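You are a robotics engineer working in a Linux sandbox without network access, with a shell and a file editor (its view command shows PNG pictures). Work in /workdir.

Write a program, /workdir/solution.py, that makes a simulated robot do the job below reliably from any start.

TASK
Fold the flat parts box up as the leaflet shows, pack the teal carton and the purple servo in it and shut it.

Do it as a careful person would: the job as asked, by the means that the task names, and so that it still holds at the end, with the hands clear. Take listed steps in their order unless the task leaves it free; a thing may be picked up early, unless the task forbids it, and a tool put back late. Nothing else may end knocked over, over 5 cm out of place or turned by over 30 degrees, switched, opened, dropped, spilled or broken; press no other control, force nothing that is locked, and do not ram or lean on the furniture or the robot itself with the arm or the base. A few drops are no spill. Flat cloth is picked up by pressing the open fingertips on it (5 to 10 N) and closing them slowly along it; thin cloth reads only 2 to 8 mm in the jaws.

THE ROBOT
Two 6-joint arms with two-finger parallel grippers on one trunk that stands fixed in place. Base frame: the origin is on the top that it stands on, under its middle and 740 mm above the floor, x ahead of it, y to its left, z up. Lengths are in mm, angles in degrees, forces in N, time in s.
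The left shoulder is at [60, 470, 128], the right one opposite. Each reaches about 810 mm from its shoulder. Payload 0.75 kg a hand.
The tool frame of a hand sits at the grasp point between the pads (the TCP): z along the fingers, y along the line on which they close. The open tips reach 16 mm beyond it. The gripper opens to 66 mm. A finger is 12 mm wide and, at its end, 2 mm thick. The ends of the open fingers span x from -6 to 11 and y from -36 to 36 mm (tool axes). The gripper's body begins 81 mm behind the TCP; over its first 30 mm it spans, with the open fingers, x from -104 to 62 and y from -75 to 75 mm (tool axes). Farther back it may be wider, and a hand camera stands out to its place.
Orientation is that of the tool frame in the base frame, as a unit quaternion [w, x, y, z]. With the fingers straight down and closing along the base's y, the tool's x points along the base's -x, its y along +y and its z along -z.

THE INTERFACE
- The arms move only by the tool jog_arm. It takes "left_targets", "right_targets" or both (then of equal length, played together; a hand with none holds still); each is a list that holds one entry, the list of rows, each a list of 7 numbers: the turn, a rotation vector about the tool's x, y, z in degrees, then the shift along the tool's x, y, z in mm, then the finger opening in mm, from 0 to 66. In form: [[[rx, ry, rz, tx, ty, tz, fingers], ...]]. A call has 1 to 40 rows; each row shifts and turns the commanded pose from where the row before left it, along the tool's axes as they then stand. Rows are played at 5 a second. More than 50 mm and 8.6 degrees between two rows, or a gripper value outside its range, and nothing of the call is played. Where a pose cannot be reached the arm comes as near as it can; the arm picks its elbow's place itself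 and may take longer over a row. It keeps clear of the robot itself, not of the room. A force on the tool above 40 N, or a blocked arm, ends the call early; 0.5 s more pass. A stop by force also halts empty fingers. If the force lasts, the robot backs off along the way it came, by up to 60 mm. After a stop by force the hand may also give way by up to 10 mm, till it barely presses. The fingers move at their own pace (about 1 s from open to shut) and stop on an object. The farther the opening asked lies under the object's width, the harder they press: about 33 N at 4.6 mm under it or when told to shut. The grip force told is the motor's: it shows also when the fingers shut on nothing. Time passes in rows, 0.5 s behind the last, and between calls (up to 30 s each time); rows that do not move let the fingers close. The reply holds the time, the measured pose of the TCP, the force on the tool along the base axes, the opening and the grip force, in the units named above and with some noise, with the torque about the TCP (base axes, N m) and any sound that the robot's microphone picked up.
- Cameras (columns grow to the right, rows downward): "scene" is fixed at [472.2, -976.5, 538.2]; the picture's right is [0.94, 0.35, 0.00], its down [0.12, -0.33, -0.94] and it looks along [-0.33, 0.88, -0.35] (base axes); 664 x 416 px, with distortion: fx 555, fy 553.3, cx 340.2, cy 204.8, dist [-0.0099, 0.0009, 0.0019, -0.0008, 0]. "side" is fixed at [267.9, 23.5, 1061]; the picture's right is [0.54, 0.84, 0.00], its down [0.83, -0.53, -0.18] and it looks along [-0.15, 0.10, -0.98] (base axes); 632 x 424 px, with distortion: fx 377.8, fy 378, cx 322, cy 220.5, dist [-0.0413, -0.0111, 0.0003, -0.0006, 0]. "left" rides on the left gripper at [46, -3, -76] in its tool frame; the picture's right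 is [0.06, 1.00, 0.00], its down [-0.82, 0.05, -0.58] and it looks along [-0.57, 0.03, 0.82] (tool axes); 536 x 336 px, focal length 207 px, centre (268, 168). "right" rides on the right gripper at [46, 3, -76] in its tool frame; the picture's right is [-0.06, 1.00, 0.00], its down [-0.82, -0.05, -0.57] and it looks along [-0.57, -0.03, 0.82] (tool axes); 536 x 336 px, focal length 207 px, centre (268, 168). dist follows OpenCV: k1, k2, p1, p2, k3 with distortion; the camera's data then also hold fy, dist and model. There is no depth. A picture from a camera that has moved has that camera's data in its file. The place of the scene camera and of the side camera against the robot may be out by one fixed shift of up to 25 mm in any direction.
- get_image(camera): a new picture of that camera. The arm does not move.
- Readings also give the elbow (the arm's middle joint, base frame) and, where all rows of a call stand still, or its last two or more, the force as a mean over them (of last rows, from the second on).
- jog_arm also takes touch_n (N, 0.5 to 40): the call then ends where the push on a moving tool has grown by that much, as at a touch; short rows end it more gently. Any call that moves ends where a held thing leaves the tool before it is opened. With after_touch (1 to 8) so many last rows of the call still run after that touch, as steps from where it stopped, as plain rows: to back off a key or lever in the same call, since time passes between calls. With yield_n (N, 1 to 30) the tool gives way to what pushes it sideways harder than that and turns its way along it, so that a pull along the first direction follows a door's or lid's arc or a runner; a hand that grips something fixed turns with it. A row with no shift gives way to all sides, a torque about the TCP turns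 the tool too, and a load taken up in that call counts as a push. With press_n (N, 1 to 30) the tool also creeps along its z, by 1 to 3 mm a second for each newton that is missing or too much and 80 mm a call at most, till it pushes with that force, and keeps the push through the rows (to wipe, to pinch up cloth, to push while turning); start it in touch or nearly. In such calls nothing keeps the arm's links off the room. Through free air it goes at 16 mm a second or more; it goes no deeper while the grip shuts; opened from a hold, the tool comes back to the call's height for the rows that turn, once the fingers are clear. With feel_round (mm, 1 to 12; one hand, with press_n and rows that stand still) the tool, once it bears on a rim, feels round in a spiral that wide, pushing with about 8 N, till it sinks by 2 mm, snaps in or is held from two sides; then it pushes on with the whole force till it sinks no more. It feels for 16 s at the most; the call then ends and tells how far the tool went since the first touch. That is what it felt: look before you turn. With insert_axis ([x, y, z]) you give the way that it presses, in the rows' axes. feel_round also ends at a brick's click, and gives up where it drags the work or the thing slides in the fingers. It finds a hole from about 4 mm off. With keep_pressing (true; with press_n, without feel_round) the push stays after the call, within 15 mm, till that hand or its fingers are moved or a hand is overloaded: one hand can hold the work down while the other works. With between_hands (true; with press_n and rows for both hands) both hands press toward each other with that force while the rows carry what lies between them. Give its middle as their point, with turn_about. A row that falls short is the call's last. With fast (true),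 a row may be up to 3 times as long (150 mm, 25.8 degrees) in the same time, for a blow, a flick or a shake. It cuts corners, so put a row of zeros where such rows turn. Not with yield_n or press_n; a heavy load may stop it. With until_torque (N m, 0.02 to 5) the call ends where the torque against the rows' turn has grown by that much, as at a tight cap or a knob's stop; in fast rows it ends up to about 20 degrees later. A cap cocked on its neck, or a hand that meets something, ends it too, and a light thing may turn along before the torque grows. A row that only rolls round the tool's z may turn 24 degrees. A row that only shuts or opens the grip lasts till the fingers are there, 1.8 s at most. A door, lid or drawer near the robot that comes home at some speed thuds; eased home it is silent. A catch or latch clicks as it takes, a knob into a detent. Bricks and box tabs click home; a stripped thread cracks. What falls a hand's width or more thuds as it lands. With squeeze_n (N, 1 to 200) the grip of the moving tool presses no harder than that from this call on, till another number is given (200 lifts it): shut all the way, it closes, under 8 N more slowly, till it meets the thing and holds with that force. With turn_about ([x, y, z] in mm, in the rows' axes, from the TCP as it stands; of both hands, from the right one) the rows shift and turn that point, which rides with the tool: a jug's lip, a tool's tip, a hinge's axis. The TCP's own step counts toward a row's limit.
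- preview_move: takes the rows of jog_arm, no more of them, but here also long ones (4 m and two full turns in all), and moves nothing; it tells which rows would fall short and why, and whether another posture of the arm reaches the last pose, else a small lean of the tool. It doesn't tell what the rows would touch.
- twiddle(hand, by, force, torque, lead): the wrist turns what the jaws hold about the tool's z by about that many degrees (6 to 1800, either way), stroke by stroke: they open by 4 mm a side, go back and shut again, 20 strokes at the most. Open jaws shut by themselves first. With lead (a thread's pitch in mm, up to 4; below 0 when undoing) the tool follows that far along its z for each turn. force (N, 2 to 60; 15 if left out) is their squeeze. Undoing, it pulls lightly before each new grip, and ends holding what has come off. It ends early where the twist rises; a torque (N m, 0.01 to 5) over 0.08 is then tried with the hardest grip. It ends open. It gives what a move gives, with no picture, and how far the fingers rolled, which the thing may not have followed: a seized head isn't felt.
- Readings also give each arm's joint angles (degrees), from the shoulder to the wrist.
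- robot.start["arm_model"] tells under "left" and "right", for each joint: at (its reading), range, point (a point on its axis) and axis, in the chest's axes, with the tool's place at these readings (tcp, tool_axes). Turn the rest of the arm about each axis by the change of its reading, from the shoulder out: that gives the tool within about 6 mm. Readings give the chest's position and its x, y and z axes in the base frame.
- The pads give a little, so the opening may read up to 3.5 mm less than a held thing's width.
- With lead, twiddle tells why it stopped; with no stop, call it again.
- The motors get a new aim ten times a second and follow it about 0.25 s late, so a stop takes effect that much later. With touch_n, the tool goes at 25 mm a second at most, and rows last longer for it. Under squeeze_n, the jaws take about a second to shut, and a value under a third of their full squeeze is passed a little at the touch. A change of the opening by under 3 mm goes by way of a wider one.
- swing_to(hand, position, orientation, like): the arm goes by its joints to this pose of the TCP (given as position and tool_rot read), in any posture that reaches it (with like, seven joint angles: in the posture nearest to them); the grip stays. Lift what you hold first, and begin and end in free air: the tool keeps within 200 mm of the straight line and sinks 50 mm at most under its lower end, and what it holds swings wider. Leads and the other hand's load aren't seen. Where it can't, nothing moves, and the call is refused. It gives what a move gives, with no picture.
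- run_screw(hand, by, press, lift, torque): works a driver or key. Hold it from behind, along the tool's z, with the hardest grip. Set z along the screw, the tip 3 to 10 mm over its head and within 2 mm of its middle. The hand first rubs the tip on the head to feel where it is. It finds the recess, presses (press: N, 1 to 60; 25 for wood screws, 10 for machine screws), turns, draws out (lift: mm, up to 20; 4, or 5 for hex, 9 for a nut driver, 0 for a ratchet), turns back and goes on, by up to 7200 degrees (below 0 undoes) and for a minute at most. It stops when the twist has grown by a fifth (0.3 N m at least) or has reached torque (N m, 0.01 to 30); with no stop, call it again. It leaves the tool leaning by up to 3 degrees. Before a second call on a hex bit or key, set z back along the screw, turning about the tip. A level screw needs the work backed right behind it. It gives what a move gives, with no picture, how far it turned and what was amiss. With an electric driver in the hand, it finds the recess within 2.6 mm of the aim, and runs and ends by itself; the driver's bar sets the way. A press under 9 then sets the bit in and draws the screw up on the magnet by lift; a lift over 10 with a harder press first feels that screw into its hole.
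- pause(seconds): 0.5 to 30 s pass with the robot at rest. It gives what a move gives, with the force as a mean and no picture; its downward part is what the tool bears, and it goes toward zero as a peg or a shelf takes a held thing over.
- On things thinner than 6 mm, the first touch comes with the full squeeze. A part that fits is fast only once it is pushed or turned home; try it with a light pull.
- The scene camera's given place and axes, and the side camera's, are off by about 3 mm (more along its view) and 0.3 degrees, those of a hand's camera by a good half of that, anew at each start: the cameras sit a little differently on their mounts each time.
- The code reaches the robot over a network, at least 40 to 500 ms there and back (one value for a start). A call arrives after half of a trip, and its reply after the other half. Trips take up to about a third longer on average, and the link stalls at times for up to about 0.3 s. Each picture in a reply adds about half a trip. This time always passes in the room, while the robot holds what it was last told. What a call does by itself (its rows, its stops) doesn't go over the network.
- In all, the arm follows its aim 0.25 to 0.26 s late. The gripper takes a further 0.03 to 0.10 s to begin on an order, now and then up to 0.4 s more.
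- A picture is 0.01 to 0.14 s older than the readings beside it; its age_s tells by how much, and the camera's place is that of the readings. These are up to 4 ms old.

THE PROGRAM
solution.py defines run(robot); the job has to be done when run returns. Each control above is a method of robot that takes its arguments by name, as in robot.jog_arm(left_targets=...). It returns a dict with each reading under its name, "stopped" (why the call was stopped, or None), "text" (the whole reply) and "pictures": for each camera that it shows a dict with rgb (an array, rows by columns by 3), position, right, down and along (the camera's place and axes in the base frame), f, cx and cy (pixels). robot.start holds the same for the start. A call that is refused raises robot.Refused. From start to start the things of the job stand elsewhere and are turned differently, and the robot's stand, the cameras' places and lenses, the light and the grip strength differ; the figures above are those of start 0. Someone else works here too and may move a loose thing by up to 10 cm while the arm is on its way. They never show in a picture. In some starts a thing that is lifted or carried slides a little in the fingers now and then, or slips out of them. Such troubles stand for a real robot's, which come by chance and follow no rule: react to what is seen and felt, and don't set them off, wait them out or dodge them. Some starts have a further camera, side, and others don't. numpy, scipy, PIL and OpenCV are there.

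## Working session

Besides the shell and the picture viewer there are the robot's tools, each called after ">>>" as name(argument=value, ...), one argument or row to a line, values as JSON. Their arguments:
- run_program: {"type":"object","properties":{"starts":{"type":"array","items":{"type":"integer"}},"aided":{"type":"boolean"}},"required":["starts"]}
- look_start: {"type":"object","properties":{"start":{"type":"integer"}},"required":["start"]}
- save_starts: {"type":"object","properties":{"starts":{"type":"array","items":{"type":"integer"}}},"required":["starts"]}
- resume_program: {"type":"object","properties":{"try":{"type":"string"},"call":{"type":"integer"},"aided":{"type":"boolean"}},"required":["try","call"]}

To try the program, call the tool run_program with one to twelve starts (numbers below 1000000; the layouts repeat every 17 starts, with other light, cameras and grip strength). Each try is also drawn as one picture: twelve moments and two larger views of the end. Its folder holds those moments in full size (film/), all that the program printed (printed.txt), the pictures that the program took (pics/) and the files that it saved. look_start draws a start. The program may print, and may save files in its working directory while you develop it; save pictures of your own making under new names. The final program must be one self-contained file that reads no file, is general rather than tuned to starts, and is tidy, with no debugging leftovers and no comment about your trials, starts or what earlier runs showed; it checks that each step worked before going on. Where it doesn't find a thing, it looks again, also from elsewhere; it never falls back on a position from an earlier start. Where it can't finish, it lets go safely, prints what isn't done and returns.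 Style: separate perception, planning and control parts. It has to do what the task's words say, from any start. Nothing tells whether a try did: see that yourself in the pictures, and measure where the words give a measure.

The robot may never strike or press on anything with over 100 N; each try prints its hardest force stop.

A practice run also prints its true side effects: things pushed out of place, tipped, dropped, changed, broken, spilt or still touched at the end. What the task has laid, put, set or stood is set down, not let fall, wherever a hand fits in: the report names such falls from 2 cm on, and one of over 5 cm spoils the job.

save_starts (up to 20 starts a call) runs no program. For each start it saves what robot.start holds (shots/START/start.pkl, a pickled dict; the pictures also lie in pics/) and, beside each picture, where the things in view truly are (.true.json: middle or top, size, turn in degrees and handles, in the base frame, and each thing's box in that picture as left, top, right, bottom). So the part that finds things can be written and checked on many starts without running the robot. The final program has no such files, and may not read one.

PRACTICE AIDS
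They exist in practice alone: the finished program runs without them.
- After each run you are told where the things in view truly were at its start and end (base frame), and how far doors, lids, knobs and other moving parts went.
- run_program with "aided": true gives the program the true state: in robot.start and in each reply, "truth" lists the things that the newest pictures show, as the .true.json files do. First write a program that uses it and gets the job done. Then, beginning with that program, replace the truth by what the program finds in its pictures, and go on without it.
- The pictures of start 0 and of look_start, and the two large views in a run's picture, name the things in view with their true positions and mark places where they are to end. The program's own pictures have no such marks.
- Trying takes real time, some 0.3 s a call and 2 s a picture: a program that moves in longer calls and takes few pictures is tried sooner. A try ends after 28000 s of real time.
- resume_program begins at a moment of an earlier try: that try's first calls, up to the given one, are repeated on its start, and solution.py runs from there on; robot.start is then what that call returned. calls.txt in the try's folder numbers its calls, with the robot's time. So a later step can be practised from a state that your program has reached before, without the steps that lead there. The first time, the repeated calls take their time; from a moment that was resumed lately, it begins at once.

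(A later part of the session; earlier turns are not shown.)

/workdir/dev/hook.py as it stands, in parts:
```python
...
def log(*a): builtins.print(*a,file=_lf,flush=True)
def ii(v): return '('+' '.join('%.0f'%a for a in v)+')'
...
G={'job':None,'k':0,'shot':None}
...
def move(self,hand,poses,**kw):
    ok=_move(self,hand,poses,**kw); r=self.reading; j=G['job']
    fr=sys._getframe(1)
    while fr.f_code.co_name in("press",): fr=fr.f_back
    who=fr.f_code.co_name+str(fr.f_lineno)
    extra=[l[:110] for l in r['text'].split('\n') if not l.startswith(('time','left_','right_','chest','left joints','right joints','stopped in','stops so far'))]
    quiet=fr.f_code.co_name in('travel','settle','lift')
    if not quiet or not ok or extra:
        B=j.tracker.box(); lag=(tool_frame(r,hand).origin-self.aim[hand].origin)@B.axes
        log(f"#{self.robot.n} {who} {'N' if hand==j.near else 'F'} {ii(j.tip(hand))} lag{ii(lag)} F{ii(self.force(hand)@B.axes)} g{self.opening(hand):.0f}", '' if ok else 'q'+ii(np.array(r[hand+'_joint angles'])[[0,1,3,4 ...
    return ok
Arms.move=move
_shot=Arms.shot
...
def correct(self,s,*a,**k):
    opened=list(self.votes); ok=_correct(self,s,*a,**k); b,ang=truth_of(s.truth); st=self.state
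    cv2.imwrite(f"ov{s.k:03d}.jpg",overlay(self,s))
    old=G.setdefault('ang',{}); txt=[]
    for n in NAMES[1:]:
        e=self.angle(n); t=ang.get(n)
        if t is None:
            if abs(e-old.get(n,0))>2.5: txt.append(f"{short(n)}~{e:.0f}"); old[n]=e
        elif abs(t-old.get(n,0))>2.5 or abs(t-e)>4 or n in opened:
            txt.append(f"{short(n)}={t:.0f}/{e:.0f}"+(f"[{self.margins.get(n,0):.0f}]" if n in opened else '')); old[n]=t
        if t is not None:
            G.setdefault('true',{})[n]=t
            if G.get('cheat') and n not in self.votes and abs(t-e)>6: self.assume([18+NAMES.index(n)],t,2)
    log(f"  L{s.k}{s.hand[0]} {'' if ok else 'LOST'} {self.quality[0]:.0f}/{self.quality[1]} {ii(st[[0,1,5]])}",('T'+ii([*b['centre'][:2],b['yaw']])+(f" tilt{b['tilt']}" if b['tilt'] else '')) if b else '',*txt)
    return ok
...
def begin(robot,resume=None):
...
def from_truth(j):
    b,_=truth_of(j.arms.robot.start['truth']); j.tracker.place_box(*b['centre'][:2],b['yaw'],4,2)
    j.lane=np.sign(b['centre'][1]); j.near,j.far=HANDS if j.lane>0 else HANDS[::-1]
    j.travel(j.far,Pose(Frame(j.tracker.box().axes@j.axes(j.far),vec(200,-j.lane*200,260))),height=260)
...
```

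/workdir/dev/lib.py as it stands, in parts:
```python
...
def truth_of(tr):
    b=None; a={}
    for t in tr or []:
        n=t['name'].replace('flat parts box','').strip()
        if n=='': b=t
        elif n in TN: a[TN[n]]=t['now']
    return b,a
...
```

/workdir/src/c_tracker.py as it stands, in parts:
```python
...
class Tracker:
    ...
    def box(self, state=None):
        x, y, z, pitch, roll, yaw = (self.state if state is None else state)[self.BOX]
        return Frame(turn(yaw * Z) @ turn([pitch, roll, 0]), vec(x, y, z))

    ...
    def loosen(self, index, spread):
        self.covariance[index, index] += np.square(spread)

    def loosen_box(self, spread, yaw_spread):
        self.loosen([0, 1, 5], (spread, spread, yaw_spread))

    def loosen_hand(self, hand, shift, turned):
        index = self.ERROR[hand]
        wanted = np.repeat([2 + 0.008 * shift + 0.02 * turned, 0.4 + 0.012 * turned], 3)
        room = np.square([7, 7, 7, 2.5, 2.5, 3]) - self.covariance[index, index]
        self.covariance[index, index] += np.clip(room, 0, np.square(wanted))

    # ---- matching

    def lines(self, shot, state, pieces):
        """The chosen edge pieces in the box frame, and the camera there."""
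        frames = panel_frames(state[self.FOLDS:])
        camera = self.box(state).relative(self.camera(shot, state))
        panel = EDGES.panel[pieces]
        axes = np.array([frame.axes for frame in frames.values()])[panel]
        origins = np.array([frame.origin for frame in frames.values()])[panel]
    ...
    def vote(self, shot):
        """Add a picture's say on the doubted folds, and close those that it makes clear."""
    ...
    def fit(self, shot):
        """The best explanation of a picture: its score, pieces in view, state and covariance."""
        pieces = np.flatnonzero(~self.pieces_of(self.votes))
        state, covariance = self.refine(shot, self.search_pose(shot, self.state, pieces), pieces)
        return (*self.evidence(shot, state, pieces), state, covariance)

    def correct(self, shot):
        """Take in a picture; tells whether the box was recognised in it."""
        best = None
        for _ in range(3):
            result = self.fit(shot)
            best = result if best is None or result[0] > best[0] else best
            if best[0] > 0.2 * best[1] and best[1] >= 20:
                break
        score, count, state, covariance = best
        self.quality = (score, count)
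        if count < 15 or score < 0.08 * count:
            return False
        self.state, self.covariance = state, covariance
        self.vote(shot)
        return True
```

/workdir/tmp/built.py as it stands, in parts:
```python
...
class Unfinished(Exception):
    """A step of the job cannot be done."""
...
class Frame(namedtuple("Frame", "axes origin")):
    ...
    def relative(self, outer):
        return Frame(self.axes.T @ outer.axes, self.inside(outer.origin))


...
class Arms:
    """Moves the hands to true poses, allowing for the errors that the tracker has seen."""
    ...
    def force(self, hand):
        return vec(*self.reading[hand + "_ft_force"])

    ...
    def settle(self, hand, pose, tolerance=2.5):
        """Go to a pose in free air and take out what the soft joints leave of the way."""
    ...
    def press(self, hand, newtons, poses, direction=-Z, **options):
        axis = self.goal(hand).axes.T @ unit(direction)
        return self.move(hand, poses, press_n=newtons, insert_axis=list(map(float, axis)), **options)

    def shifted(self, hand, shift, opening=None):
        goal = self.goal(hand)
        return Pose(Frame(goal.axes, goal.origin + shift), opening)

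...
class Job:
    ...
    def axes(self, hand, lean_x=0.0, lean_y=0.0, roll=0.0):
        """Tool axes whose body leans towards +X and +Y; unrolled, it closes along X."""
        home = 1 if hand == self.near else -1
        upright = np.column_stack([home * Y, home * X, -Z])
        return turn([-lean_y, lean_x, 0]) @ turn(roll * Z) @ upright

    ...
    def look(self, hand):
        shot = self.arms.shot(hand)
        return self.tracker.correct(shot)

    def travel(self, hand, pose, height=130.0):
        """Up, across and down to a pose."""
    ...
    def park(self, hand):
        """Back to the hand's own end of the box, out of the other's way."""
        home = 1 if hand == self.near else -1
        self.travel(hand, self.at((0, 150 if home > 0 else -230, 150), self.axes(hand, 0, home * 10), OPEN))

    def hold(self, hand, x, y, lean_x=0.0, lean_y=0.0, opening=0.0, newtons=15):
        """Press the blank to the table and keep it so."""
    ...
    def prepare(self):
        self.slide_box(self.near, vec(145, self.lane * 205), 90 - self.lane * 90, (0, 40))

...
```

>>> run_program(
  starts=[12,4],
  aided=true,
)

```text
start 12: the program ran to its end; ended at 283 s after 114 calls; force stops 1, the hardest at 40 N; side effects: post box front is still touched; picture: runs/022_start12/film.png
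truly, at the start (base frame, mm): flat parts box middle [150.0, -128.0, 2.0], turned 172.0 degrees; teal carton middle [18.0, 239.0, 8.0], turned 15.0 degrees; flat parts box inside top [150.0, -130.0, 3.0], turned 172.0 degrees; purple servo middle [119.0, 213.0, 10.0], turned -28.0 degrees; red t-shirt middle [337.0, 247.0, 40.0]; flat parts box left side middle [270.0, -146.0, 2.0], turned to 0.0 degrees (shut 90.0, open 0.0); box leaflet middle [475.0, -232.0, 133.0], turned -89.0 degrees; flat parts box left front ear middle [285.0, -40.0, 2.0], turned to -0.0 degrees (shut 90.0, open 0.0); white basket middle [325.0, 265.0, 30.0], turned -90.0 degrees; flat parts box left back ear middle [254.0, -253.0, 2.0], turned to 0.0 degrees (shut 90.0, open 0.0); flat parts box front wall middle [167.0, -19.0, 2.0], turned to -0.0 degrees (shut 90.0, open 0.0); flat parts box wall top middle [171.0, 13.0, 2.0], turned to -0.0 degrees (shut 90.0, open 0.0); flat parts box inner wall middle [176.0, 45.0, 2.0], turned to -0.0 degrees (shut 90.0, open 0.0); flat parts box back wall middle [134.0, -238.0, 2.0], turned to -0.0 degrees (shut 90.0, open 0.0); flat parts box left lid wing middle [226.0, -362.0, 2.0], turned to 0.0 degrees (shut 90.0, open 0.0); flat parts box right side middle [31.0, -111.0, 2.0], turned to -0.0 degrees (shut 90.0, open 0.0)
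truly, at the end (base frame, mm): flat parts box middle [171.0, -218.0, 2.0], turned -174.0 degrees; teal carton middle [18.0, 239.0, 8.0], turned 15.0 degrees; flat parts box inside top [171.0, -220.0, 3.0], turned -174.0 degrees; purple servo middle [119.0, 213.0, 10.0], turned -28.0 degrees; flat parts box front wall middle [159.0, -108.0, 2.0], turned to 0.0 degrees (shut 90.0, open 0.0); flat parts box wall top middle [156.0, -76.0, 2.0], turned to -0.0 degrees (shut 90.0, open 0.0); flat parts box right front ear middle [40.0, -123.0, 2.0], turned to 0.3 degrees (shut 90.0, open 0.0); flat parts box inner wall middle [152.0, -44.0, 2.0], turned to -0.0 degrees (shut 90.0, open 0.0); flat parts box right side middle [51.0, -230.0, 2.0], turned to 0.1 degrees (shut 90.0, open 0.0); flat parts box left front ear middle [258.0, -101.0, 30.0], turned to -0.8 degrees (shut 90.0, open 0.0); flat parts box left side middle [269.0, -208.0, 30.0], turned to 75.6 degrees (shut 90.0, open 0.0); flat parts box right back ear middle [62.0, -338.0, 2.0], turned to 0.0 degrees (shut 90.0, open 0.0); flat parts box back wall middle [182.0, -328.0, 2.0], turned to -0.0 degrees (shut 90.0, open 0.0); flat parts box left back ear middle [280.0, -315.0, 30.0], turned to -0.9 degrees (shut 90.0, open 0.0); flat parts box right lid wing middle [84.0, -448.0, 2.0], turned to 0.2 degrees (shut 90.0, open 0.0); flat parts box lid middle [193.0, -433.0, 2.0], turned to 0.0 degrees (shut 90.0, open 0.0)
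truly, parts that move: flat parts box left side turns from 90 (shut) to 0 (open) degrees: 0 at the start, 0 to 136 on the way, 75.6 at the end; flat parts box left front ear turns from 90 (shut) to 0 (open) degrees: -0 at the start, -2.9 to -0 on the way, -0.8 at the end; flat parts box left back ear turns from 90 (shut) to 0 (open) degrees: 0 at the start, -2.9 to 0.2 on the way, -0.9 at the end; flat parts box front wall turns from 90 (shut) to 0 (open) degrees: -0 at the start, -0 to 0.4 on the way, 0 at the end; flat parts box wall top turns from 90 (shut) to 0 (open) degrees: -0 at the start, -0.1 to -0 on the way, -0 at the end; flat parts box inner wall turns from 90 (shut) to 0 (open) degrees: -0 at the start, -0 to -0 on the way, -0 at the end; flat parts box back wall turns from 90 (shut) to 0 (open) degrees: -0 at the start, -0 to 0.1 on the way, -0 at the end; flat parts box left lid wing turns from 90 (shut) to 0 (open) degrees: 0 at the start, 0 to 0.1 on the way, 0.1 at the end

start 4: the program ran to its end; ended at 224 s after 127 calls; force stops 8, the hardest at 52 N; side effects: none; picture: runs/022_start4/film.png
truly, at the start (base frame, mm): flat parts box middle [182.0, -202.0, 2.0], turned -176.0 degrees; teal carton middle [59.0, 181.0, 8.0], turned -84.0 degrees; flat parts box inside top [182.0, -204.0, 3.0], turned -176.0 degrees; purple servo middle [138.0, 244.0, 10.0], turned -82.0 degrees; flat parts box left front ear middle [294.0, -86.0, 2.0], turned to -0.0 degrees (shut 90.0, open 0.0); red t-shirt middle [337.0, 247.0, 40.0]; flat parts box inner wall middle [169.0, -27.0, 2.0], turned to -0.0 degrees (shut 90.0, open 0.0); box leaflet middle [470.0, -198.0, 133.0], turned -81.0 degrees; flat parts box wall top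 middle [172.0, -59.0, 2.0], turned to -0.0 degrees (shut 90.0, open 0.0); white basket middle [325.0, 265.0, 30.0], turned -90.0 degrees; flat parts box front wall middle [174.0, -91.0, 2.0], turned to -0.0 degrees (shut 90.0, open 0.0); flat parts box left side middle [303.0, -193.0, 2.0], turned to 0.0 degrees (shut 90.0, open 0.0); flat parts box left back ear middle [310.0, -300.0, 2.0], turned to 0.0 degrees (shut 90.0, open 0.0); flat parts box back wall middle [191.0, -312.0, 2.0], turned to -0.0 degrees (shut 90.0, open 0.0); flat parts box left lid wing middle [308.0, -413.0, 2.0], turned to 0.0 degrees (shut 90.0, open 0.0); flat parts box lid middle [198.0, -418.0, 2.0], turned to 0.0 degrees (shut 90.0, open 0.0)
truly, at the end (base frame, mm): flat parts box middle [93.0, -213.0, 2.0], turned -177.0 degrees; teal carton middle [59.0, 181.0, 8.0], turned -84.0 degrees; flat parts box inside top [93.0, -215.0, 3.0], turned -177.0 degrees; purple servo middle [138.0, 244.0, 10.0], turned -82.0 degrees; flat parts box right side middle [-28.0, -218.0, 2.0], turned to 0.4 degrees (shut 90.0, open 0.0); flat parts box front wall middle [88.0, -102.0, 2.0], turned to -0.0 degrees (shut 90.0, open 0.0); flat parts box right front ear middle [-32.0, -111.0, 2.0], turned to 0.4 degrees (shut 90.0, open 0.0); flat parts box left side middle [192.0, -208.0, 30.0], turned to 74.0 degrees (shut 90.0, open 0.0); flat parts box wall top middle [86.0, -70.0, 2.0], turned to 0.0 degrees (shut 90.0, open 0.0); flat parts box left front ear middle [188.0, -101.0, 29.0], turned to -0.5 degrees (shut 90.0, open 0.0); flat parts box inner wall middle [85.0, -38.0, 2.0], turned to 0.0 degrees (shut 90.0, open 0.0); flat parts box back wall middle [98.0, -323.0, 2.0], turned to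 -0.0 degrees (shut 90.0, open 0.0); flat parts box right back ear middle [-22.0, -326.0, 2.0], turned to 0.3 degrees (shut 90.0, open 0.0); flat parts box left back ear middle [197.0, -316.0, 29.0], turned to 0.2 degrees (shut 90.0, open 0.0); flat parts box lid middle [103.0, -429.0, 2.0], turned to 0.0 degrees (shut 90.0, open 0.0); flat parts box right lid wing middle [-6.0, -437.0, 2.0], turned to 0.1 degrees (shut 90.0, open 0.0)
truly, parts that move: flat parts box left front ear turns from 90 (shut) to 0 (open) degrees: -0 at the start, -8.3 to -0 on the way, -0.5 at the end; flat parts box inner wall turns from 90 (shut) to 0 (open) degrees: -0 at the start, -0 to -0 on the way, 0 at the end; flat parts box wall top turns from 90 (shut) to 0 (open) degrees: -0 at the start, -0 to -0 on the way, 0 at the end; flat parts box front wall turns from 90 (shut) to 0 (open) degrees: -0 at the start, -0 to 0.1 on the way, -0 at the end; flat parts box left side turns from 90 (shut) to 0 (open) degrees: 0 at the start, 0 to 127.7 on the way, 74 at the end; flat parts box left back ear turns from 90 (shut) to 0 (open) degrees: 0 at the start, 0 to 0.2 on the way, 0.2 at the end; flat parts box back wall turns from 90 (shut) to 0 (open) degrees: -0 at the start, -0 to -0 on the way, -0 at the end; flat parts box left lid wing turns from 90 (shut) to 0 (open) degrees: 0 at the start, 0 to 0.1 on the way, 0.1 at the end
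```

```bash
cd /workdir; dev/L
```

```text
/workdir/runs/022_start12
== prepare call 1 t4
 L1r 46/122 (152 -131 173) T(150 -128 172)
#6 slide_box688 N (-14 113 2) lag(-1 -10 4) F(1 -12 14) g66 
 L2r 58/150 (149 -203 178) T(151 -201 177)
== fold_sides call 9 t18
 L3l 46/116 (150 -201 178) T(151 -201 177)
#13 hold669 F (-1 -61 19) lag(-1 1 3) F(-1 2 4) g66 
#14 hold670 F (-3 -52 7) lag(-3 9 4) F(1 -6 24) g66 
 L4r 26/56 (149 -207 178) T(152 -211 177)
#19 pick_up_edge714 N (-123 -39 0) lag(0 0 4) F(-1 -1 10) g66 
#20 pick_up_edge716 N (-122 -38 -0) lag(-13 1 4) F(-12 -8 6) g66 
#21 pick_up_edge717 N (-92 -38 25) lag(0 2 -5) F(-5 -8 -4) g66 
#22 pick_up_edge719 N (-126 -38 1) lag(-2 2 4) F(-1 0 9) g66 
#23 fold_side737 N (-96 -31 43) lag(-17 9 -4) F(-14 -5 -3) g66 
#24 fold_side739 N (-51 -37 31) lag(-5 3 2) F(-4 1 9) g20 
#25 fold_side741 N (-117 -36 100) lag(1 4 -9) F(-2 -1 -7) g66 
 L5r 24/58 (144 -213 175) T(143 -219 174) s-=77/79[6]
#27 travel652 N (-47 -34 102) lag(0 0 0) F(1 5 -3) g66 q(63 -5 116 -0 70 -15) stopped in row 5 (right hand): the force on the tool passed its limit 
 L6r 35/76 (144 -213 175) T(128 -220 175)
#29 settle575 N (-39 -35 94) lag(0 0 0) F(-18 6 23) g63 q(68 -7 120 -2 66 -8) right hand out of reach, approached as far as the arm can: row 3 (row 3: the arm would meet the other arm; sho
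#30 pick_up_edge714 N (-32 -35 94) lag(6 -0 4) F(-12 7 11) g64 
#31 pick_up_edge716 N (-36 -37 93) lag(17 -2 3) F(-3 12 7) g65 
#32 pick_up_edge717 N (-47 -40 118) lag(23 -6 -5) F(-3 -1 -6) g66 
#33 pick_up_edge719 N (-29 -39 98) lag(10 -4 8) F(-11 3 13) g64 
#34 fold_side737 N (-27 -37 95) lag(0 0 0) F(-17 6 21) g64 q(70 -7 121 -3 66 -5) right hand out of reach, approached as far as the arm can: row 4 (row 4: the arm would meet the other arm; sho
#35 fold_side739 N (-19 -40 95) lag(0 0 0) F(-11 3 17) g47 q(72 -7 121 -3 66 -5) right hand out of reach, approached as far as the arm can: row 1 (row 1: the arm would meet the other arm; sho
#36 fold_side741 N (-17 -40 94) lag(0 0 0) F(-10 3 17) g20 q(72 -7 121 -3 66 -6) right hand out of reach, approached as far as the arm can: row 1 (row 1: the arm would meet the other arm; sho
 L7r 14/28 (135 -213 177) T(115 -219 176) s+=0/-2[-0]
 L8r 29/68 (135 -214 177) T(111 -219 177) s+=0/-2[-0]
 L9r 28/62 (134 -213 176) T(111 -219 177) s+=0/-2[10]
 L10r 24/60 (134 -213 177) T(111 -219 177)
#47 pick_up_edge714 N (123 -40 -1) lag(-0 -1 4) F(-0 -2 6) g66 
#48 pick_up_edge716 N (118 -41 -3) lag(10 -2 2) F(9 -7 3) g66 
#49 pick_up_edge717 N (90 -39 25) lag(-0 -0 -4) F(0 -1 -8) g66 
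#50 pick_up_edge719 N (125 -40 0) lag(2 -1 5) F(0 -1 4) g66 
#51 fold_side737 N (80 -41 42) lag(1 -2 -5) F(0 -2 -7) g66 
#52 fold_side739 N (48 -46 31) lag(2 -6 2) F(1 -0 4) g20 
#53 fold_side741 N (117 -42 103) lag(-1 -3 -5) F(-0 -1 -7) g66 
 L11r 24/55 (143 -215 176) T(121 -219 177) s+=0/1[4]
 L12r 26/60 (143 -215 176) T(121 -219 177)
#59 pick_up_edge714 N (123 -39 -0) lag(0 -0 4) F(0 -1 4) g66 
#60 pick_up_edge716 N (120 -40 -1) lag(15 -1 3) F(11 -5 6) g66 
#61 pick_up_edge717 N (88 -38 26) lag(0 1 -3) F(1 -2 -6) g66 
#62 pick_up_edge719 N (125 -40 1) lag(2 -1 5) F(1 0 6) g66 
#63 fold_side737 N (80 -40 43) lag(1 -0 -4) F(0 -2 -8) g66 
#64 fold_side739 N (48 -44 32) lag(2 -4 3) F(1 1 4) g20 
#65 fold_side741 N (119 -41 104) lag(1 -1 -4) F(0 -3 -6) g66 
 L13r 24/53 (153 -215 177) T(132 -219 178) s+=1/1[5]
 L14r 26/58 (152 -216 177) T(132 -219 178)
#71 pick_up_edge714 N (123 -40 -0) lag(0 -1 4) F(0 -3 9) g66 
#72 pick_up_edge716 N (120 -42 -1) lag(16 -2 3) F(10 -3 5) g66 
#73 pick_up_edge717 N (87 -38 24) lag(0 1 -6) F(1 -2 -7) g66 
#74 pick_up_edge719 N (126 -40 -0) lag(2 -1 4) F(1 -0 12) g66 
#75 fold_side737 N (80 -41 41) lag(1 -1 -7) F(0 -1 -7) g66 
#76 fold_side739 N (51 -46 30) lag(5 -6 1) F(4 -0 4) g20 
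#77 fold_side741 N (118 -42 102) lag(0 -2 -7) F(1 -2 -6) g66 
 L15r 21/51 (162 -217 177) T(146 -219 179) s+=1/-0[2]
 L16r 13/52 (160 -217 177) T(136 -222 -179) s+=1/-0[2]
 L17r 27/62 (160 -219 177) T(136 -222 -179) s+=1/-0[7]
 L18r 21/62 (159 -219 179) T(136 -222 -179)
#86 pick_up_edge714 N (125 -39 2) lag(1 1 4) F(0 -1 12) g66 
#87 pick_up_edge716 N (120 -40 1) lag(19 -1 3) F(12 -2 7) g66 
#88 pick_up_edge717 N (87 -38 27) lag(2 1 -5) F(1 -2 -8) g66 
#89 pick_up_edge719 N (128 -39 2) lag(4 1 4) F(0 1 10) g66 
#90 fold_side737 N (82 -38 42) lag(3 2 -5) F(1 -1 -8) g66 
#91 fold_side739 N (53 -44 31) lag(7 -4 2) F(3 1 5) g20 
#92 fold_side741 N (119 -39 103) lag(1 1 -6) F(1 -2 -8) g66 
 L19r 22/49 (176 -223 179) T(155 -221 -178) s+=1/1[4]
 L20r LOST 4/54 (176 -223 179) T(146 -222 -176) s+=1/1[4]
 L21r 30/65 (174 -225 178) T(146 -222 -176) s+=1/-0[10]
 L22r LOST -3/59 (174 -225 178) T(146 -222 -176)
#102 pick_up_edge714 N (124 -39 -1) lag(1 -0 4) F(1 -1 5) g66 
#103 pick_up_edge716 N (110 -41 -1) lag(10 -2 3) F(8 -4 8) g66 
#104 pick_up_edge717 N (83 -38 27) lag(1 1 -3) F(-0 -2 -7) g66 
#105 pick_up_edge719 N (125 -39 0) lag(2 -0 5) F(1 -2 4) g66 
#106 fold_side737 N (83 -38 42) lag(4 1 -5) F(3 -2 -10) g66 
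#107 fold_side739 N (53 -44 32) lag(7 -4 3) F(5 1 5) g20 
#108 fold_side741 N (117 -39 106) lag(-1 0 -3) F(1 -1 -7) g66 
 L23r 21/49 (190 -226 178) T(174 -218 -175) s+=0/-0[1]
 L24r 22/61 (189 -225 179) T(171 -218 -174) s-=76/80 s+=0/-2[1]
 L25r 14/58 (193 -224 181) T(171 -218 -174) s-=76/80 s+=0/78[-3]
 CHEAT s+ 78 0.1
UNFINISHED a side could not be folded up
 peek scene ('(171 -218 2 -174)', 0) s-=76
114 282.4 s get_image
/workdir/runs/022_start4
#1 travel652 F (-184 -219 206) lag(0 0 0) F(7 -11 -4) g66 q(57 47 18 -0 116 56) left hand out of reach, approached as far as the arm can: row 1 (row 1: the arm is stretched; short by 16.0 mm
== prepare call 1 t1
 L1r 43/131 (183 -204 -176) T(182 -202 -176)
#5 slide_box688 N (44 36 7) lag(-10 -2 4) F(-8 -5 10) g65 
 L2r 55/147 (144 -199 183) T(141 -195 -176)
#10 slide_box688 N (7 46 6) lag(-5 -4 4) F(-7 -7 11) g65 
 L3r 52/143 (139 -202 183) T(134 -197 -176)
== fold_sides call 13 t20
 L4l 63/138 (137 -203 183) T(134 -197 -176)
#17 hold669 F (-3 -61 18) lag(-2 1 2) F(0 2 3) g66 
#18 hold670 F (-3 -51 9) lag(-3 10 4) F(1 -13 22) g66 
 L5r 24/55 (133 -207 183) T(136 -208 -176)
#23 pick_up_edge714 N (-124 -41 7) lag(-0 -1 4) F(-0 1 6) g66 
#24 pick_up_edge716 N (-118 -39 7) lag(-9 1 4) F(-12 -8 5) g66 
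#25 pick_up_edge717 N (-91 -40 34) lag(1 -0 -3) F(-6 -7 -4) g66 
#26 pick_up_edge719 N (-124 -41 9) lag(-1 -1 6) F(-2 -1 5) g66 
#27 fold_side737 N (-97 -33 46) lag(-17 8 -1) F(-16 -4 -2) g66 
#28 fold_side739 N (-55 -40 39) lag(-8 1 10) F(-9 -0 13) g20 
#29 fold_side741 N (-114 -36 101) lag(4 3 -8) F(-0 1 -7) g66 
 L6r 21/52 (127 -214 180) T(123 -218 -179) s-=71/72[5]
 L7r 27/53 (126 -214 180) T(123 -218 -179)
#35 fold_side737 N (-78 -39 39) lag(1 1 -8) F(-7 -7 -5) g66 
#36 fold_side739 N (-60 -41 38) lag(-14 -1 9) F(-9 4 24) g20 
#37 fold_side741 N (-111 -37 97) lag(7 3 -12) F(0 0 -7) g66 
 L8r 24/54 (127 -214 180) T(123 -218 -179) s-=75/74[5]
#39 travel652 N (-38 -29 99) lag(0 0 0) F(3 8 -3) g62 q(69 -6 119 0 68 -13) stopped in row 5 (right hand): the force on the tool passed its limit 
 L9r LOST 4/70 (127 -214 180) T(97 -217 -178)
#41 settle575 N (-35 -31 100) lag(0 0 0) F(2 6 -2) g66 q(71 -8 121 -1 65 -9) stopped in row 4 (right hand): the force on the tool passed its limit right hand out of reach, approached as far as the arm can: row 3 (row 3: the arm wo
#42 pick_up_edge714 N (-36 -32 100) lag(-1 -1 4) F(-0 4 7) g65 
#43 pick_up_edge716 N (-42 -34 99) lag(7 -3 3) F(5 8 7) g66 
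#44 pick_up_edge717 N (-62 -31 125) lag(4 -1 -5) F(0 -0 -6) g66 
#45 pick_up_edge719 N (-35 -33 101) lag(0 -2 5) F(-1 -0 11) g66 
#46 fold_side737 N (-34 -35 102) lag(0 0 0) F(1 2 1) g66 q(72 -9 122 -2 63 -8) stopped in row 7 (right hand): the force on the tool passed its limit 
#47 fold_side739 N (-21 -41 109) lag(0 0 0) F(1 3 -2) g48 q(78 -10 122 -8 63 -4) stopped in row 6 (right hand): the force on the tool passed its limit 
#48 fold_side741 N (-9 -48 113) lag(0 0 0) F(-0 2 2) g20 q(84 -11 123 -13 62 1) stopped in row 3 (right hand): the force on the tool passed its limit right hand out of reach, approached as far as the arm can: row 3 (row 3: the arm
 L10r 18/35 (115 -215 182) T(92 -214 -177) s+=0/-2[1]
 L11r 18/46 (111 -214 180) T(80 -214 -176) s+=0/-2[3]
 L12r 22/57 (114 -216 183) T(80 -214 -176) s+=0/-2[8]
#54 travel652 N (135 -40 54) lag(0 0 0) F(-0 0 -7) g66 q(112 -2 125 -5 59 25) stopped in row 5 (right hand): the force on the tool passed its limit 
 L13r 22/63 (114 -216 183) T(81 -214 -176)
#59 pick_up_edge714 N (123 -41 0) lag(-1 -1 4) F(1 -3 6) g66 
#60 pick_up_edge716 N (116 -41 -1) lag(8 -1 3) F(9 -7 7) g65 
#61 pick_up_edge717 N (114 -40 0) lag(23 -0 -30) F(9 -10 -9) g66 
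#62 pick_up_edge719 N (139 -37 -1) lag(0 0 0) F(-1 3 0) g66 q(115 5 129 -7 49 28) stopped in row 8 (right hand): the force on the tool passed its limit 
#63 fold_side737 N (83 -31 35) lag(4 8 -12) F(4 -1 -18) g66 
#64 fold_side739 N (60 -38 38) lag(0 0 0) F(3 1 1) g20 q(111 2 127 -23 62 30) right hand out of reach, approached as far as the arm can: row 8 (row 8: the arm would meet the other arm; sho
#65 fold_side741 N (107 -27 79) lag(0 0 0) F(0 -2 5) g66 q(114 -1 120 -12 74 24) stopped in row 8 (right hand): the force on the tool passed its limit 
 L14r 22/49 (124 -218 183) T(93 -213 -177) s+=0/7[2]
#67 travel652 N (95 -18 91) lag(0 0 0) F(7 -12 -5) g66 q(107 -7 122 -8 74 14) right hand out of reach, approached as far as the arm can: row 3 (row 3: the arm would meet the other arm; sho
 L15r 22/58 (124 -218 183) T(93 -213 -177) s+=0/7[4]
#69 travel652 N (118 -41 83) lag(0 0 0) F(-1 3 2) g66 q(110 -6 123 -7 67 20) right hand out of reach, approached as far as the arm can: row 2 (row 2: the arm would meet the other arm; sho
 L16r 25/81 (123 -217 183) T(93 -213 -177)
#71 settle575 N (117 -39 83) lag(0 0 0) F(-0 2 3) g66 q(110 -6 123 -7 67 20) right hand out of reach, approached as far as the arm can: row 1 (row 1: the arm would meet the other arm; sho
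#72 pick_up_edge714 N (117 -39 82) lag(0 0 0) F(-1 2 1) g66 q(110 -6 123 -7 66 20) right hand out of reach, approached as far as the arm can: row 1 (row 1: the arm would meet the robot's body; 
#73 pick_up_edge716 N (118 -40 82) lag(0 0 0) F(1 -1 2) g66 q(110 -6 123 -7 66 21) right hand out of reach, approached as far as the arm can: row 2 (row 2: the arm would meet the other arm; sho
#74 pick_up_edge717 N (105 -30 99) lag(5 9 -17) F(4 1 -22) g66 
#75 pick_up_edge719 N (120 -40 85) lag(2 -0 3) F(0 -1 5) g66 
#76 fold_side737 N (119 -40 85) lag(0 0 0) F(1 -1 4) g66 q(110 -6 122 -7 67 21) right hand out of reach, approached as far as the arm can: row 1 (row 1: the arm would meet the other arm; sho
#77 fold_side739 N (118 -40 84) lag(0 0 0) F(-0 -1 3) g48 q(110 -6 122 -7 66 21) right hand out of reach, approached as far as the arm can: row 1 (row 1: the arm would meet the other arm; sho
#78 fold_side741 N (118 -40 83) lag(0 0 0) F(1 -0 1) g20 q(110 -6 122 -7 66 20) right hand out of reach, approached as far as the arm can: row 1 (row 1: the arm would meet the other arm; sho
 L17r 17/42 (124 -217 183) T(93 -213 -177) s+=0/7[0]
#80 travel652 N (96 -27 93) lag(0 0 0) F(6 -14 -12) g66 q(104 -10 124 -5 70 11) right hand out of reach, approached as far as the arm can: row 2 (row 2: the arm would meet the other arm; sho
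 L18r 23/54 (123 -217 182) T(93 -213 -177) s+=0/7[3]
 L19r 27/63 (122 -215 182) T(93 -213 -177) s+=0/6[6]
#84 travel652 N (118 -33 84) lag(0 0 0) F(-2 15 -4) g66 q(110 -5 121 -7 68 23) right hand out of reach, approached as far as the arm can: row 3 (row 3: the arm would meet the other arm; sho
 L20r 29/73 (122 -215 182) T(93 -213 -177) s+=0/5
#86 settle575 N (118 -34 82) lag(0 0 0) F(-1 14 -5) g66 q(110 -4 121 -8 68 23) right hand out of reach, approached as far as the arm can: row 1 (row 1: the arm would meet the other arm; sho
#87 pick_up_edge714 N (118 -34 82) lag(0 0 0) F(-2 13 -5) g66 q(110 -4 121 -8 68 23) right hand out of reach, approached as far as the arm can: row 1 (row 1: the arm would meet the robot's body; 
#88 pick_up_edge716 N (118 -35 82) lag(0 0 0) F(-2 12 -6) g66 q(110 -4 121 -8 68 23) right hand out of reach, approached as far as the arm can: row 1 (row 1: the arm would meet the other arm; sho
#89 pick_up_edge717 N (108 -29 104) lag(7 5 -12) F(4 8 -23) g66 
#90 pick_up_edge719 N (119 -41 89) lag(1 -6 7) F(2 2 2) g66 
#91 fold_side737 N (119 -41 89) lag(0 0 0) F(1 3 2) g66 q(110 -5 120 -8 69 23) right hand out of reach, approached as far as the arm can: row 1 (row 1: the arm would meet the other arm; sho
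#92 fold_side739 N (119 -41 88) lag(0 0 0) F(2 2 2) g48 q(110 -5 120 -8 68 23) right hand out of reach, approached as far as the arm can: row 1 (row 1: the arm would meet the other arm; sho
#93 fold_side741 N (118 -41 87) lag(0 0 0) F(0 4 0) g19 q(110 -4 120 -8 68 23) right hand out of reach, approached as far as the arm can: row 1 (row 1: the arm would meet the other arm; sho
 L21r 19/42 (123 -215 182) T(93 -213 -177) s+=0/-2[0]
#95 travel652 N (97 -30 93) lag(0 0 0) F(7 -15 -9) g66 q(105 -7 122 -6 70 14) right hand out of reach, approached as far as the arm can: row 2 (row 2: the arm would meet the other arm; sho
 L22r 24/55 (122 -215 182) T(93 -213 -177) s+=0/6[2]
 L23r 27/61 (122 -214 182) T(93 -213 -177) s+=0/4[6]
#99 travel652 N (120 -37 85) lag(0 0 0) F(-1 9 -4) g66 q(110 -4 121 -8 68 24) right hand out of reach, approached as far as the arm can: row 3 (row 3: the arm would meet the other arm; sho
 L24r 29/81 (122 -214 182) T(93 -213 -177)
#101 settle575 N (120 -38 84) lag(0 0 0) F(1 6 -2) g66 q(110 -4 121 -8 68 24) right hand out of reach, approached as far as the arm can: row 1 (row 1: the arm would meet the other arm; sho
#102 pick_up_edge714 N (120 -38 84) lag(0 0 0) F(1 5 -1) g66 q(110 -4 121 -8 68 24) right hand out of reach, approached as far as the arm can: row 1 (row 1: the arm would meet the robot's body; 
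#103 pick_up_edge716 N (120 -38 84) lag(0 0 0) F(-1 5 -2) g66 q(110 -4 121 -8 68 24) right hand out of reach, approached as far as the arm can: row 1 (row 1: the arm would meet the other arm; sho
#104 pick_up_edge717 N (109 -31 103) lag(6 6 -16) F(4 7 -22) g66 
#105 pick_up_edge719 N (122 -42 88) lag(2 -4 4) F(1 -1 4) g66 
#106 fold_side737 N (122 -42 87) lag(0 0 0) F(1 -0 3) g66 q(111 -4 120 -8 68 24) right hand out of reach, approached as far as the arm can: row 1 (row 1: the arm would meet the other arm; sho
#107 fold_side739 N (122 -42 87) lag(0 0 0) F(1 -1 2) g48 q(111 -4 120 -8 68 24) right hand out of reach, approached as far as the arm can: row 1 (row 1: the arm would meet the other arm; sho
#108 fold_side741 N (122 -42 87) lag(0 0 0) F(2 0 3) g20 q(111 -4 120 -8 68 24) right hand out of reach, approached as far as the arm can: row 1 (row 1: the arm would meet the other arm; sho
 L25r 15/40 (120 -214 182) T(93 -213 -177) s+=0/12[0]
#110 travel652 N (102 -31 92) lag(0 0 0) F(7 -13 -10) g66 q(106 -6 121 -6 70 16) right hand out of reach, approached as far as the arm can: row 2 (row 2: the arm would meet the other arm; sho
 L26r 25/58 (120 -214 182) T(93 -213 -177) s+=0/4[2]
 L27r 26/60 (120 -213 182) T(93 -213 -177) s+=0/4[6]
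#114 travel652 N (117 -39 86) lag(0 0 0) F(-2 11 -2) g66 q(111 -3 120 -9 68 24) right hand out of reach, approached as far as the arm can: row 3 (row 3: the arm would meet the other arm; sho
 L28r 29/83 (120 -213 182) T(93 -213 -177)
#116 settle575 N (117 -40 85) lag(0 0 0) F(-2 11 -4) g66 q(111 -3 120 -9 68 24) right hand out of reach, approached as far as the arm can: row 1 (row 1: the arm would meet the other arm; sho
#117 pick_up_edge714 N (117 -40 85) lag(0 0 0) F(-2 9 -1) g66 q(111 -3 120 -9 68 24) right hand out of reach, approached as far as the arm can: row 1 (row 1: the arm would meet the robot's body; 
#118 pick_up_edge716 N (117 -40 85) lag(0 0 0) F(-2 8 -3) g66 q(111 -3 120 -9 68 24) right hand out of reach, approached as far as the arm can: row 1 (row 1: the arm would meet the other arm; sho
#119 pick_up_edge717 N (106 -34 103) lag(7 6 -16) F(4 5 -22) g66 
#120 pick_up_edge719 N (119 -45 90) lag(3 -5 5) F(1 2 2) g66 
#121 fold_side737 N (119 -45 90) lag(0 0 0) F(2 1 2) g66 q(111 -3 119 -9 68 24) right hand out of reach, approached as far as the arm can: row 1 (row 1: the arm would meet the other arm; sho
#122 fold_side739 N (119 -45 89) lag(0 0 0) F(1 2 1) g48 q(111 -3 119 -9 68 24) right hand out of reach, approached as far as the arm can: row 1 (row 1: the arm would meet the other arm; sho
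#123 fold_side741 N (119 -45 88) lag(0 0 0) F(2 -2 2) g20 q(111 -3 119 -9 68 24) right hand out of reach, approached as far as the arm can: row 1 (row 1: the arm would meet the other arm; sho
 L29r 19/42 (121 -213 182) T(93 -213 -177) s+=0/-2[0]
#125 travel652 N (105 -36 92) lag(0 0 0) F(7 -15 -10) g66 q(108 -5 121 -8 69 18) right hand out of reach, approached as far as the arm can: row 2 (row 2: the arm would meet the other arm; sho
 L30r 25/57 (120 -213 182) T(93 -213 -177) s+=0/4[4]
UNFINISHED a side could not be folded up
 peek scene ('(93 -213 2 -177)', 0) s-=74
127 223.6 s get_image
```

```bash
cd /workdir; python3 - <<'E'
p='src/c_tracker.py'; s=open(p).read()
a=s.index("    def loosen_hand("); b=s.index("    # ---- matching")
s=s[:a]+'''    def loosen_hand(self, hand, shift, turned):
        """A hand's error wanders about zero as the hand moves."""
        index, usual = self.ERROR[hand], np.repeat([7.0, 2.8], 3)
        change = np.repeat([2 + 0.008 * shift + 0.02 * turned, 0.5 + 0.012 * turned], 3)
        kept = np.sqrt(1 - np.minimum(change / usual, 0.9) ** 2)
        self.state[index] *= kept
        self.covariance[index, :] *= kept[:, None]
        self.covariance[:, index] *= kept
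        self.loosen(index, usual * np.sqrt(1 - kept ** 2))

'''+s[b:]
a=s.index("    def correct(self")
s=s[:a]+'''    def correct(self, shot):
        """Take in a picture; tells whether the box was recognised in it."""
        best, before = None, self.covariance.copy()
        for spread in (1.0, 6.0, 18.0):
            self.loosen_box(spread, spread / 5)
            result = self.fit(shot)
            best = result if best is None or result[0] > best[0] + 2 else best
            if best[0] > 0.25 * best[1] and best[1] >= 20:
                break
        score, count, state, covariance = best
        self.quality, self.covariance = (score, count), before
        if count < 15 or score < 0.12 * count:
            return False
        self.state, self.covariance = state, covariance
        self.vote(shot)
        return True
'''
open(p,'w').write(s)
p='dev/hook.py'; s=open(p).read()
s=s.replace("quiet=fr.f_code.co_name in('travel','settle','lift')","quiet=G.get('quiet') or fr.f_code.co_name in('travel','settle','lift')")
s=s.replace('''    return ok
Arms.move=move''','''    if not ok:
        G['fails']=G.get('fails',0)+1
        if G['fails']>G.get('maxfails',2): raise Unfinished('dev: too many failed moves')
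    return ok
Arms.move=move''')
s=s.replace('''    log(f"  L{s.k}''','''    if not(G.get('quiet') and ok and not txt): log(f"  L{s.k}''')
s+='''
def true_angle(j,name,cam='scene'):
    r=j.arms.robot.get_image(camera=cam); return truth_of(r.get('truth'))[1].get(name)
'''
open(p,'w').write(s)
E
cat > solution.py <<'E'
exec(open('/workdir/dev/hook.py').read())
def run(robot):
    G['cheat']=1; G['quiet']=1
    j=begin(robot); from_truth(j); a=j.arms; T=j.tracker
    j.prepare(); j.park(j.near); j.hold(j.far,0,-62,lean_y=-28,opening=OPEN,newtons=25)
    s=1; h=j.near; name=('side',s)
    def finger(x,z,lean,y=-40): return j.at((s*x,y,z),j.axes(h,s*lean),OPEN,s*X)
    j.travel(h,finger(156,100,8,60),height=100)
    for lean,push,step in [(8,14,2),(15,14,2),(22,14,2),(8,9,2),(15,9,2),(22,9,2),(15,11,1),(15,11,5),(30,11,2),(5,11,2)]:
        j.travel(h,finger(156,30,lean),height=30); j.look(h)
        inward=T.box().axes@(-s*X)
        a.settle(h,finger(156,7,lean)); a.press(h,4,[STILL]*8); start=a.shifted(h,0)
        a.move(h,[a.shifted(h,inward*push),STILL],step=4); T.loosen_box(4,1); j.look(h)
        tool=T.box().relative(a.tool(h)); l=np.degrees(np.arcsin(-tool.axes[0,2]*s)); tip=j.tip(h,s*X); F=a.force(h)@inward
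        out=[]
        for on,rise in((1,9),(2,6)):
            a.move(h,[a.shifted(h,inward*on+Z*rise)],step=step); out.append(f"z{j.tip(h,s*X)[2]-tip[2]:.1f} {true_angle(j,name,h):.1f}")
        log(lean,push,step,f'lean {l:.1f} tip {ii(tip)} F{F:.0f}',*out)
        a.move(h,[a.shifted(h,-inward*(push+5)+Z*10)],step=10); T.loosen_box(4,1)
E
```

```text
(no output)
```

>>> run_program(
  starts=[12,4],
  aided=true,
)

```text
start 12: the program ran to its end; ended at 181 s after 133 calls; force stops 0; side effects: post box is still touched; picture: runs/023_start12/film.png
truly, at the start (base frame, mm): flat parts box middle [150.0, -128.0, 2.0], turned 172.0 degrees; teal carton middle [18.0, 239.0, 8.0], turned 15.0 degrees; flat parts box inside top [150.0, -130.0, 3.0], turned 172.0 degrees; purple servo middle [119.0, 213.0, 10.0], turned -28.0 degrees; red t-shirt middle [337.0, 247.0, 40.0]; flat parts box left side middle [270.0, -146.0, 2.0], turned to 0.0 degrees (shut 90.0, open 0.0); box leaflet middle [475.0, -232.0, 133.0], turned -89.0 degrees; flat parts box left front ear middle [285.0, -40.0, 2.0], turned to -0.0 degrees (shut 90.0, open 0.0); white basket middle [325.0, 265.0, 30.0], turned -90.0 degrees; flat parts box left back ear middle [254.0, -253.0, 2.0], turned to 0.0 degrees (shut 90.0, open 0.0); flat parts box front wall middle [167.0, -19.0, 2.0], turned to -0.0 degrees (shut 90.0, open 0.0); flat parts box wall top middle [171.0, 13.0, 2.0], turned to -0.0 degrees (shut 90.0, open 0.0); flat parts box inner wall middle [176.0, 45.0, 2.0], turned to -0.0 degrees (shut 90.0, open 0.0); flat parts box back wall middle [134.0, -238.0, 2.0], turned to -0.0 degrees (shut 90.0, open 0.0); flat parts box left lid wing middle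 [226.0, -362.0, 2.0], turned to 0.0 degrees (shut 90.0, open 0.0); flat parts box right side middle [31.0, -111.0, 2.0], turned to -0.0 degrees (shut 90.0, open 0.0)
truly, at the end (base frame, mm): flat parts box middle [157.0, -223.0, 2.0], turned 180.0 degrees; teal carton middle [18.0, 239.0, 8.0], turned 15.0 degrees; flat parts box inside top [157.0, -224.0, 3.0], turned 180.0 degrees; purple servo middle [119.0, 213.0, 10.0], turned -28.0 degrees; flat parts box front wall middle [158.0, -112.0, 2.0], turned to 0.1 degrees (shut 90.0, open 0.0); flat parts box right side middle [37.0, -222.0, 2.0], turned to 1.2 degrees (shut 90.0, open 0.0); flat parts box wall top middle [158.0, -79.0, 2.0], turned to -0.1 degrees (shut 90.0, open 0.0); flat parts box right front ear middle [37.0, -114.0, 2.0], turned to 0.0 degrees (shut 90.0, open 0.0); flat parts box inner wall middle [158.0, -48.0, 2.0], turned to -0.0 degrees (shut 90.0, open 0.0); flat parts box left front ear middle [278.0, -116.0, 2.0], turned to 0.0 degrees (shut 90.0, open 0.0); flat parts box left side middle [278.0, -223.0, 2.0], turned to 0.2 degrees (shut 90.0, open 0.0); flat parts box right back ear middle [36.0, -330.0, 2.0], turned to 0.1 degrees (shut 90.0, open 0.0); flat parts box back wall middle [157.0, -333.0, 2.0], turned to -0.0 degrees (shut 90.0, open 0.0); flat parts box left back ear middle [277.0, -331.0, 2.0], turned to 0.2 degrees (shut 90.0, open 0.0); flat parts box right lid wing middle [47.0, -442.0, 2.0], turned to 0.0 degrees (shut 90.0, open 0.0); flat parts box lid middle [156.0, -439.0, 2.0], turned to -0.0 degrees (shut 90.0, open 0.0)
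truly, parts that move: flat parts box left side turns from 90 (shut) to 0 (open) degrees: 0 at the start, 0 to 0.3 on the way, 0.2 at the end; flat parts box left front ear turns from 90 (shut) to 0 (open) degrees: -0 at the start, -0 to -0 on the way, 0 at the end; flat parts box left back ear turns from 90 (shut) to 0 (open) degrees: 0 at the start, 0 to 0.2 on the way, 0.2 at the end; flat parts box front wall turns from 90 (shut) to 0 (open) degrees: -0 at the start, -0 to 0.2 on the way, 0.1 at the end; flat parts box wall top turns from 90 (shut) to 0 (open) degrees: -0 at the start, -0.1 to -0 on the way, -0.1 at the end; flat parts box inner wall turns from 90 (shut) to 0 (open) degrees: -0 at the start, -0 to -0 on the way, -0 at the end; flat parts box back wall turns from 90 (shut) to 0 (open) degrees: -0 at the start, -0 to -0 on the way, -0 at the end; flat parts box left lid wing turns from 90 (shut) to 0 (open) degrees: 0 at the start, 0 to 0.1 on the way, 0.1 at the end

start 4: the program ran to its end; ended at 158 s after 141 calls; force stops 0; side effects: post box is still touched; picture: runs/023_start4/film.png
truly, at the start (base frame, mm): flat parts box middle [182.0, -202.0, 2.0], turned -176.0 degrees; teal carton middle [59.0, 181.0, 8.0], turned -84.0 degrees; flat parts box inside top [182.0, -204.0, 3.0], turned -176.0 degrees; purple servo middle [138.0, 244.0, 10.0], turned -82.0 degrees; flat parts box left front ear middle [294.0, -86.0, 2.0], turned to -0.0 degrees (shut 90.0, open 0.0); red t-shirt middle [337.0, 247.0, 40.0]; flat parts box inner wall middle [169.0, -27.0, 2.0], turned to -0.0 degrees (shut 90.0, open 0.0); box leaflet middle [470.0, -198.0, 133.0], turned -81.0 degrees; flat parts box wall top middle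 [172.0, -59.0, 2.0], turned to -0.0 degrees (shut 90.0, open 0.0); white basket middle [325.0, 265.0, 30.0], turned -90.0 degrees; flat parts box front wall middle [174.0, -91.0, 2.0], turned to -0.0 degrees (shut 90.0, open 0.0); flat parts box left side middle [303.0, -193.0, 2.0], turned to 0.0 degrees (shut 90.0, open 0.0); flat parts box left back ear middle [310.0, -300.0, 2.0], turned to 0.0 degrees (shut 90.0, open 0.0); flat parts box back wall middle [191.0, -312.0, 2.0], turned to -0.0 degrees (shut 90.0, open 0.0); flat parts box left lid wing middle [308.0, -413.0, 2.0], turned to 0.0 degrees (shut 90.0, open 0.0); flat parts box lid middle [198.0, -418.0, 2.0], turned to 0.0 degrees (shut 90.0, open 0.0)
truly, at the end (base frame, mm): flat parts box middle [143.0, -218.0, 2.0], turned -175.0 degrees; teal carton middle [59.0, 181.0, 8.0], turned -84.0 degrees; flat parts box inside top [143.0, -220.0, 3.0], turned -175.0 degrees; purple servo middle [138.0, 244.0, 10.0], turned -82.0 degrees; flat parts box front wall middle [133.0, -108.0, 2.0], turned to 0.1 degrees (shut 90.0, open 0.0); flat parts box right side middle [23.0, -229.0, 2.0], turned to 0.9 degrees (shut 90.0, open 0.0); flat parts box wall top middle [130.0, -76.0, 2.0], turned to -0.0 degrees (shut 90.0, open 0.0); flat parts box right front ear middle [13.0, -122.0, 2.0], turned to 0.0 degrees (shut 90.0, open 0.0); flat parts box inner wall middle [127.0, -44.0, 2.0], turned to -0.0 degrees (shut 90.0, open 0.0); flat parts box left front ear middle [253.0, -100.0, 2.0], turned to 0.0 degrees (shut 90.0, open 0.0); flat parts box left side middle [263.0, -207.0, 2.0], turned to 0.2 degrees (shut 90.0, open 0.0); flat parts box right back ear middle [33.0, -336.0, 2.0], turned to 0.2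 degrees (shut 90.0, open 0.0); flat parts box back wall middle [153.0, -328.0, 2.0], turned to 0.0 degrees (shut 90.0, open 0.0); flat parts box left back ear middle [273.0, -314.0, 2.0], turned to 0.2 degrees (shut 90.0, open 0.0); flat parts box right lid wing middle [54.0, -447.0, 2.0], turned to 0.1 degrees (shut 90.0, open 0.0); flat parts box lid middle [163.0, -433.0, 2.0], turned to -0.0 degrees (shut 90.0, open 0.0)
truly, parts that move: flat parts box left front ear turns from 90 (shut) to 0 (open) degrees: -0 at the start, -0 to -0 on the way, 0 at the end; flat parts box inner wall turns from 90 (shut) to 0 (open) degrees: -0 at the start, -0 to -0 on the way, -0 at the end; flat parts box wall top turns from 90 (shut) to 0 (open) degrees: -0 at the start, -0 to -0 on the way, -0 at the end; flat parts box front wall turns from 90 (shut) to 0 (open) degrees: -0 at the start, -0 to 0.1 on the way, 0.1 at the end; flat parts box left side turns from 90 (shut) to 0 (open) degrees: 0 at the start, 0 to 0.3 on the way, 0.2 at the end; flat parts box left back ear turns from 90 (shut) to 0 (open) degrees: 0 at the start, 0 to 0.2 on the way, 0.2 at the end; flat parts box back wall turns from 90 (shut) to 0 (open) degrees: -0 at the start, -0 to 0.1 on the way, 0 at the end; flat parts box left lid wing turns from 90 (shut) to 0 (open) degrees: 0 at the start, 0 to 0.1 on the way, 0.1 at the end
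```

```bash
cd /workdir; dev/L
```

```text
/workdir/runs/023_start12
8 14 2 lean 8.2 tip (155 -42 -3) F-10 z1.3 1.4 z6.0 6.0
15 14 2 lean 15.1 tip (156 -40 -2) F-11 z0.8 0.7 z6.0 1.1
22 14 2 lean 22.2 tip (156 -41 -2) F-12 z2.1 2.9 z7.9 8.7
8 9 2 lean 8.6 tip (156 -41 -2) F-7 z1.0 0.4 z5.4 1.0
15 9 2 lean 15.3 tip (156 -41 -2) F-7 z0.6 1.2 z5.8 6.5
22 9 2 lean 22.3 tip (156 -41 -1) F-8 z1.2 0.6 z6.7 0.5
15 11 1 lean 15.5 tip (156 -40 -2) F-10 z1.3 1.5 z5.2 1.2
15 11 5 lean 15.4 tip (156 -40 -2) F-9 z1.1 2.1 z6.9 7.7
30 11 2 lean 30.3 tip (156 -42 -1) F-12 z0.2 0.1 z4.8 0.0
5 11 2 lean 5.4 tip (156 -39 -2) F-8 z0.3 0.0 z5.7 1.2
133 180.7 s jog_arm
/workdir/runs/023_start4
#1 travel655 F (-185 -219 206) lag(0 0 0) F(6 -10 -3) g66 q(57 47 16 -0 117 56) left hand out of reach, approached as far as the arm can: row 1 (row 1: the arm is stretched; short by 16.0 mm
8 14 2 lean 8.2 tip (150 -43 2) F-8 z2.7 2.8 z7.9 7.9
15 14 2 lean 14.9 tip (158 -40 3) F-12 z3.4 1.4 z8.1 0.4
22 14 2 lean 21.6 tip (157 -41 3) F-12 z3.5 3.8 z8.3 1.0
8 9 2 lean 8.5 tip (157 -40 3) F-7 z3.6 3.6 z8.0 1.2
15 9 2 lean 15.3 tip (155 -41 3) F-8 z5.1 6.2 z8.7 9.4
22 9 2 lean 22.2 tip (155 -41 3) F-8 z4.3 0.3 z10.2 0.3
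15 11 1 lean 15.3 tip (155 -41 4) F-9 z3.6 1.7 z7.6 0.8
15 11 5 lean 15.3 tip (155 -42 3) F-9 z4.0 4.8 z8.8 9.7
30 11 2 lean 30.0 tip (156 -41 4) F-12 z2.6 0.0 z8.5 0.0
5 11 2 lean 5.4 tip (152 -40 3) F-5 z4.0 0.9 z7.9 0.9
141 158.0 s jog_arm
```

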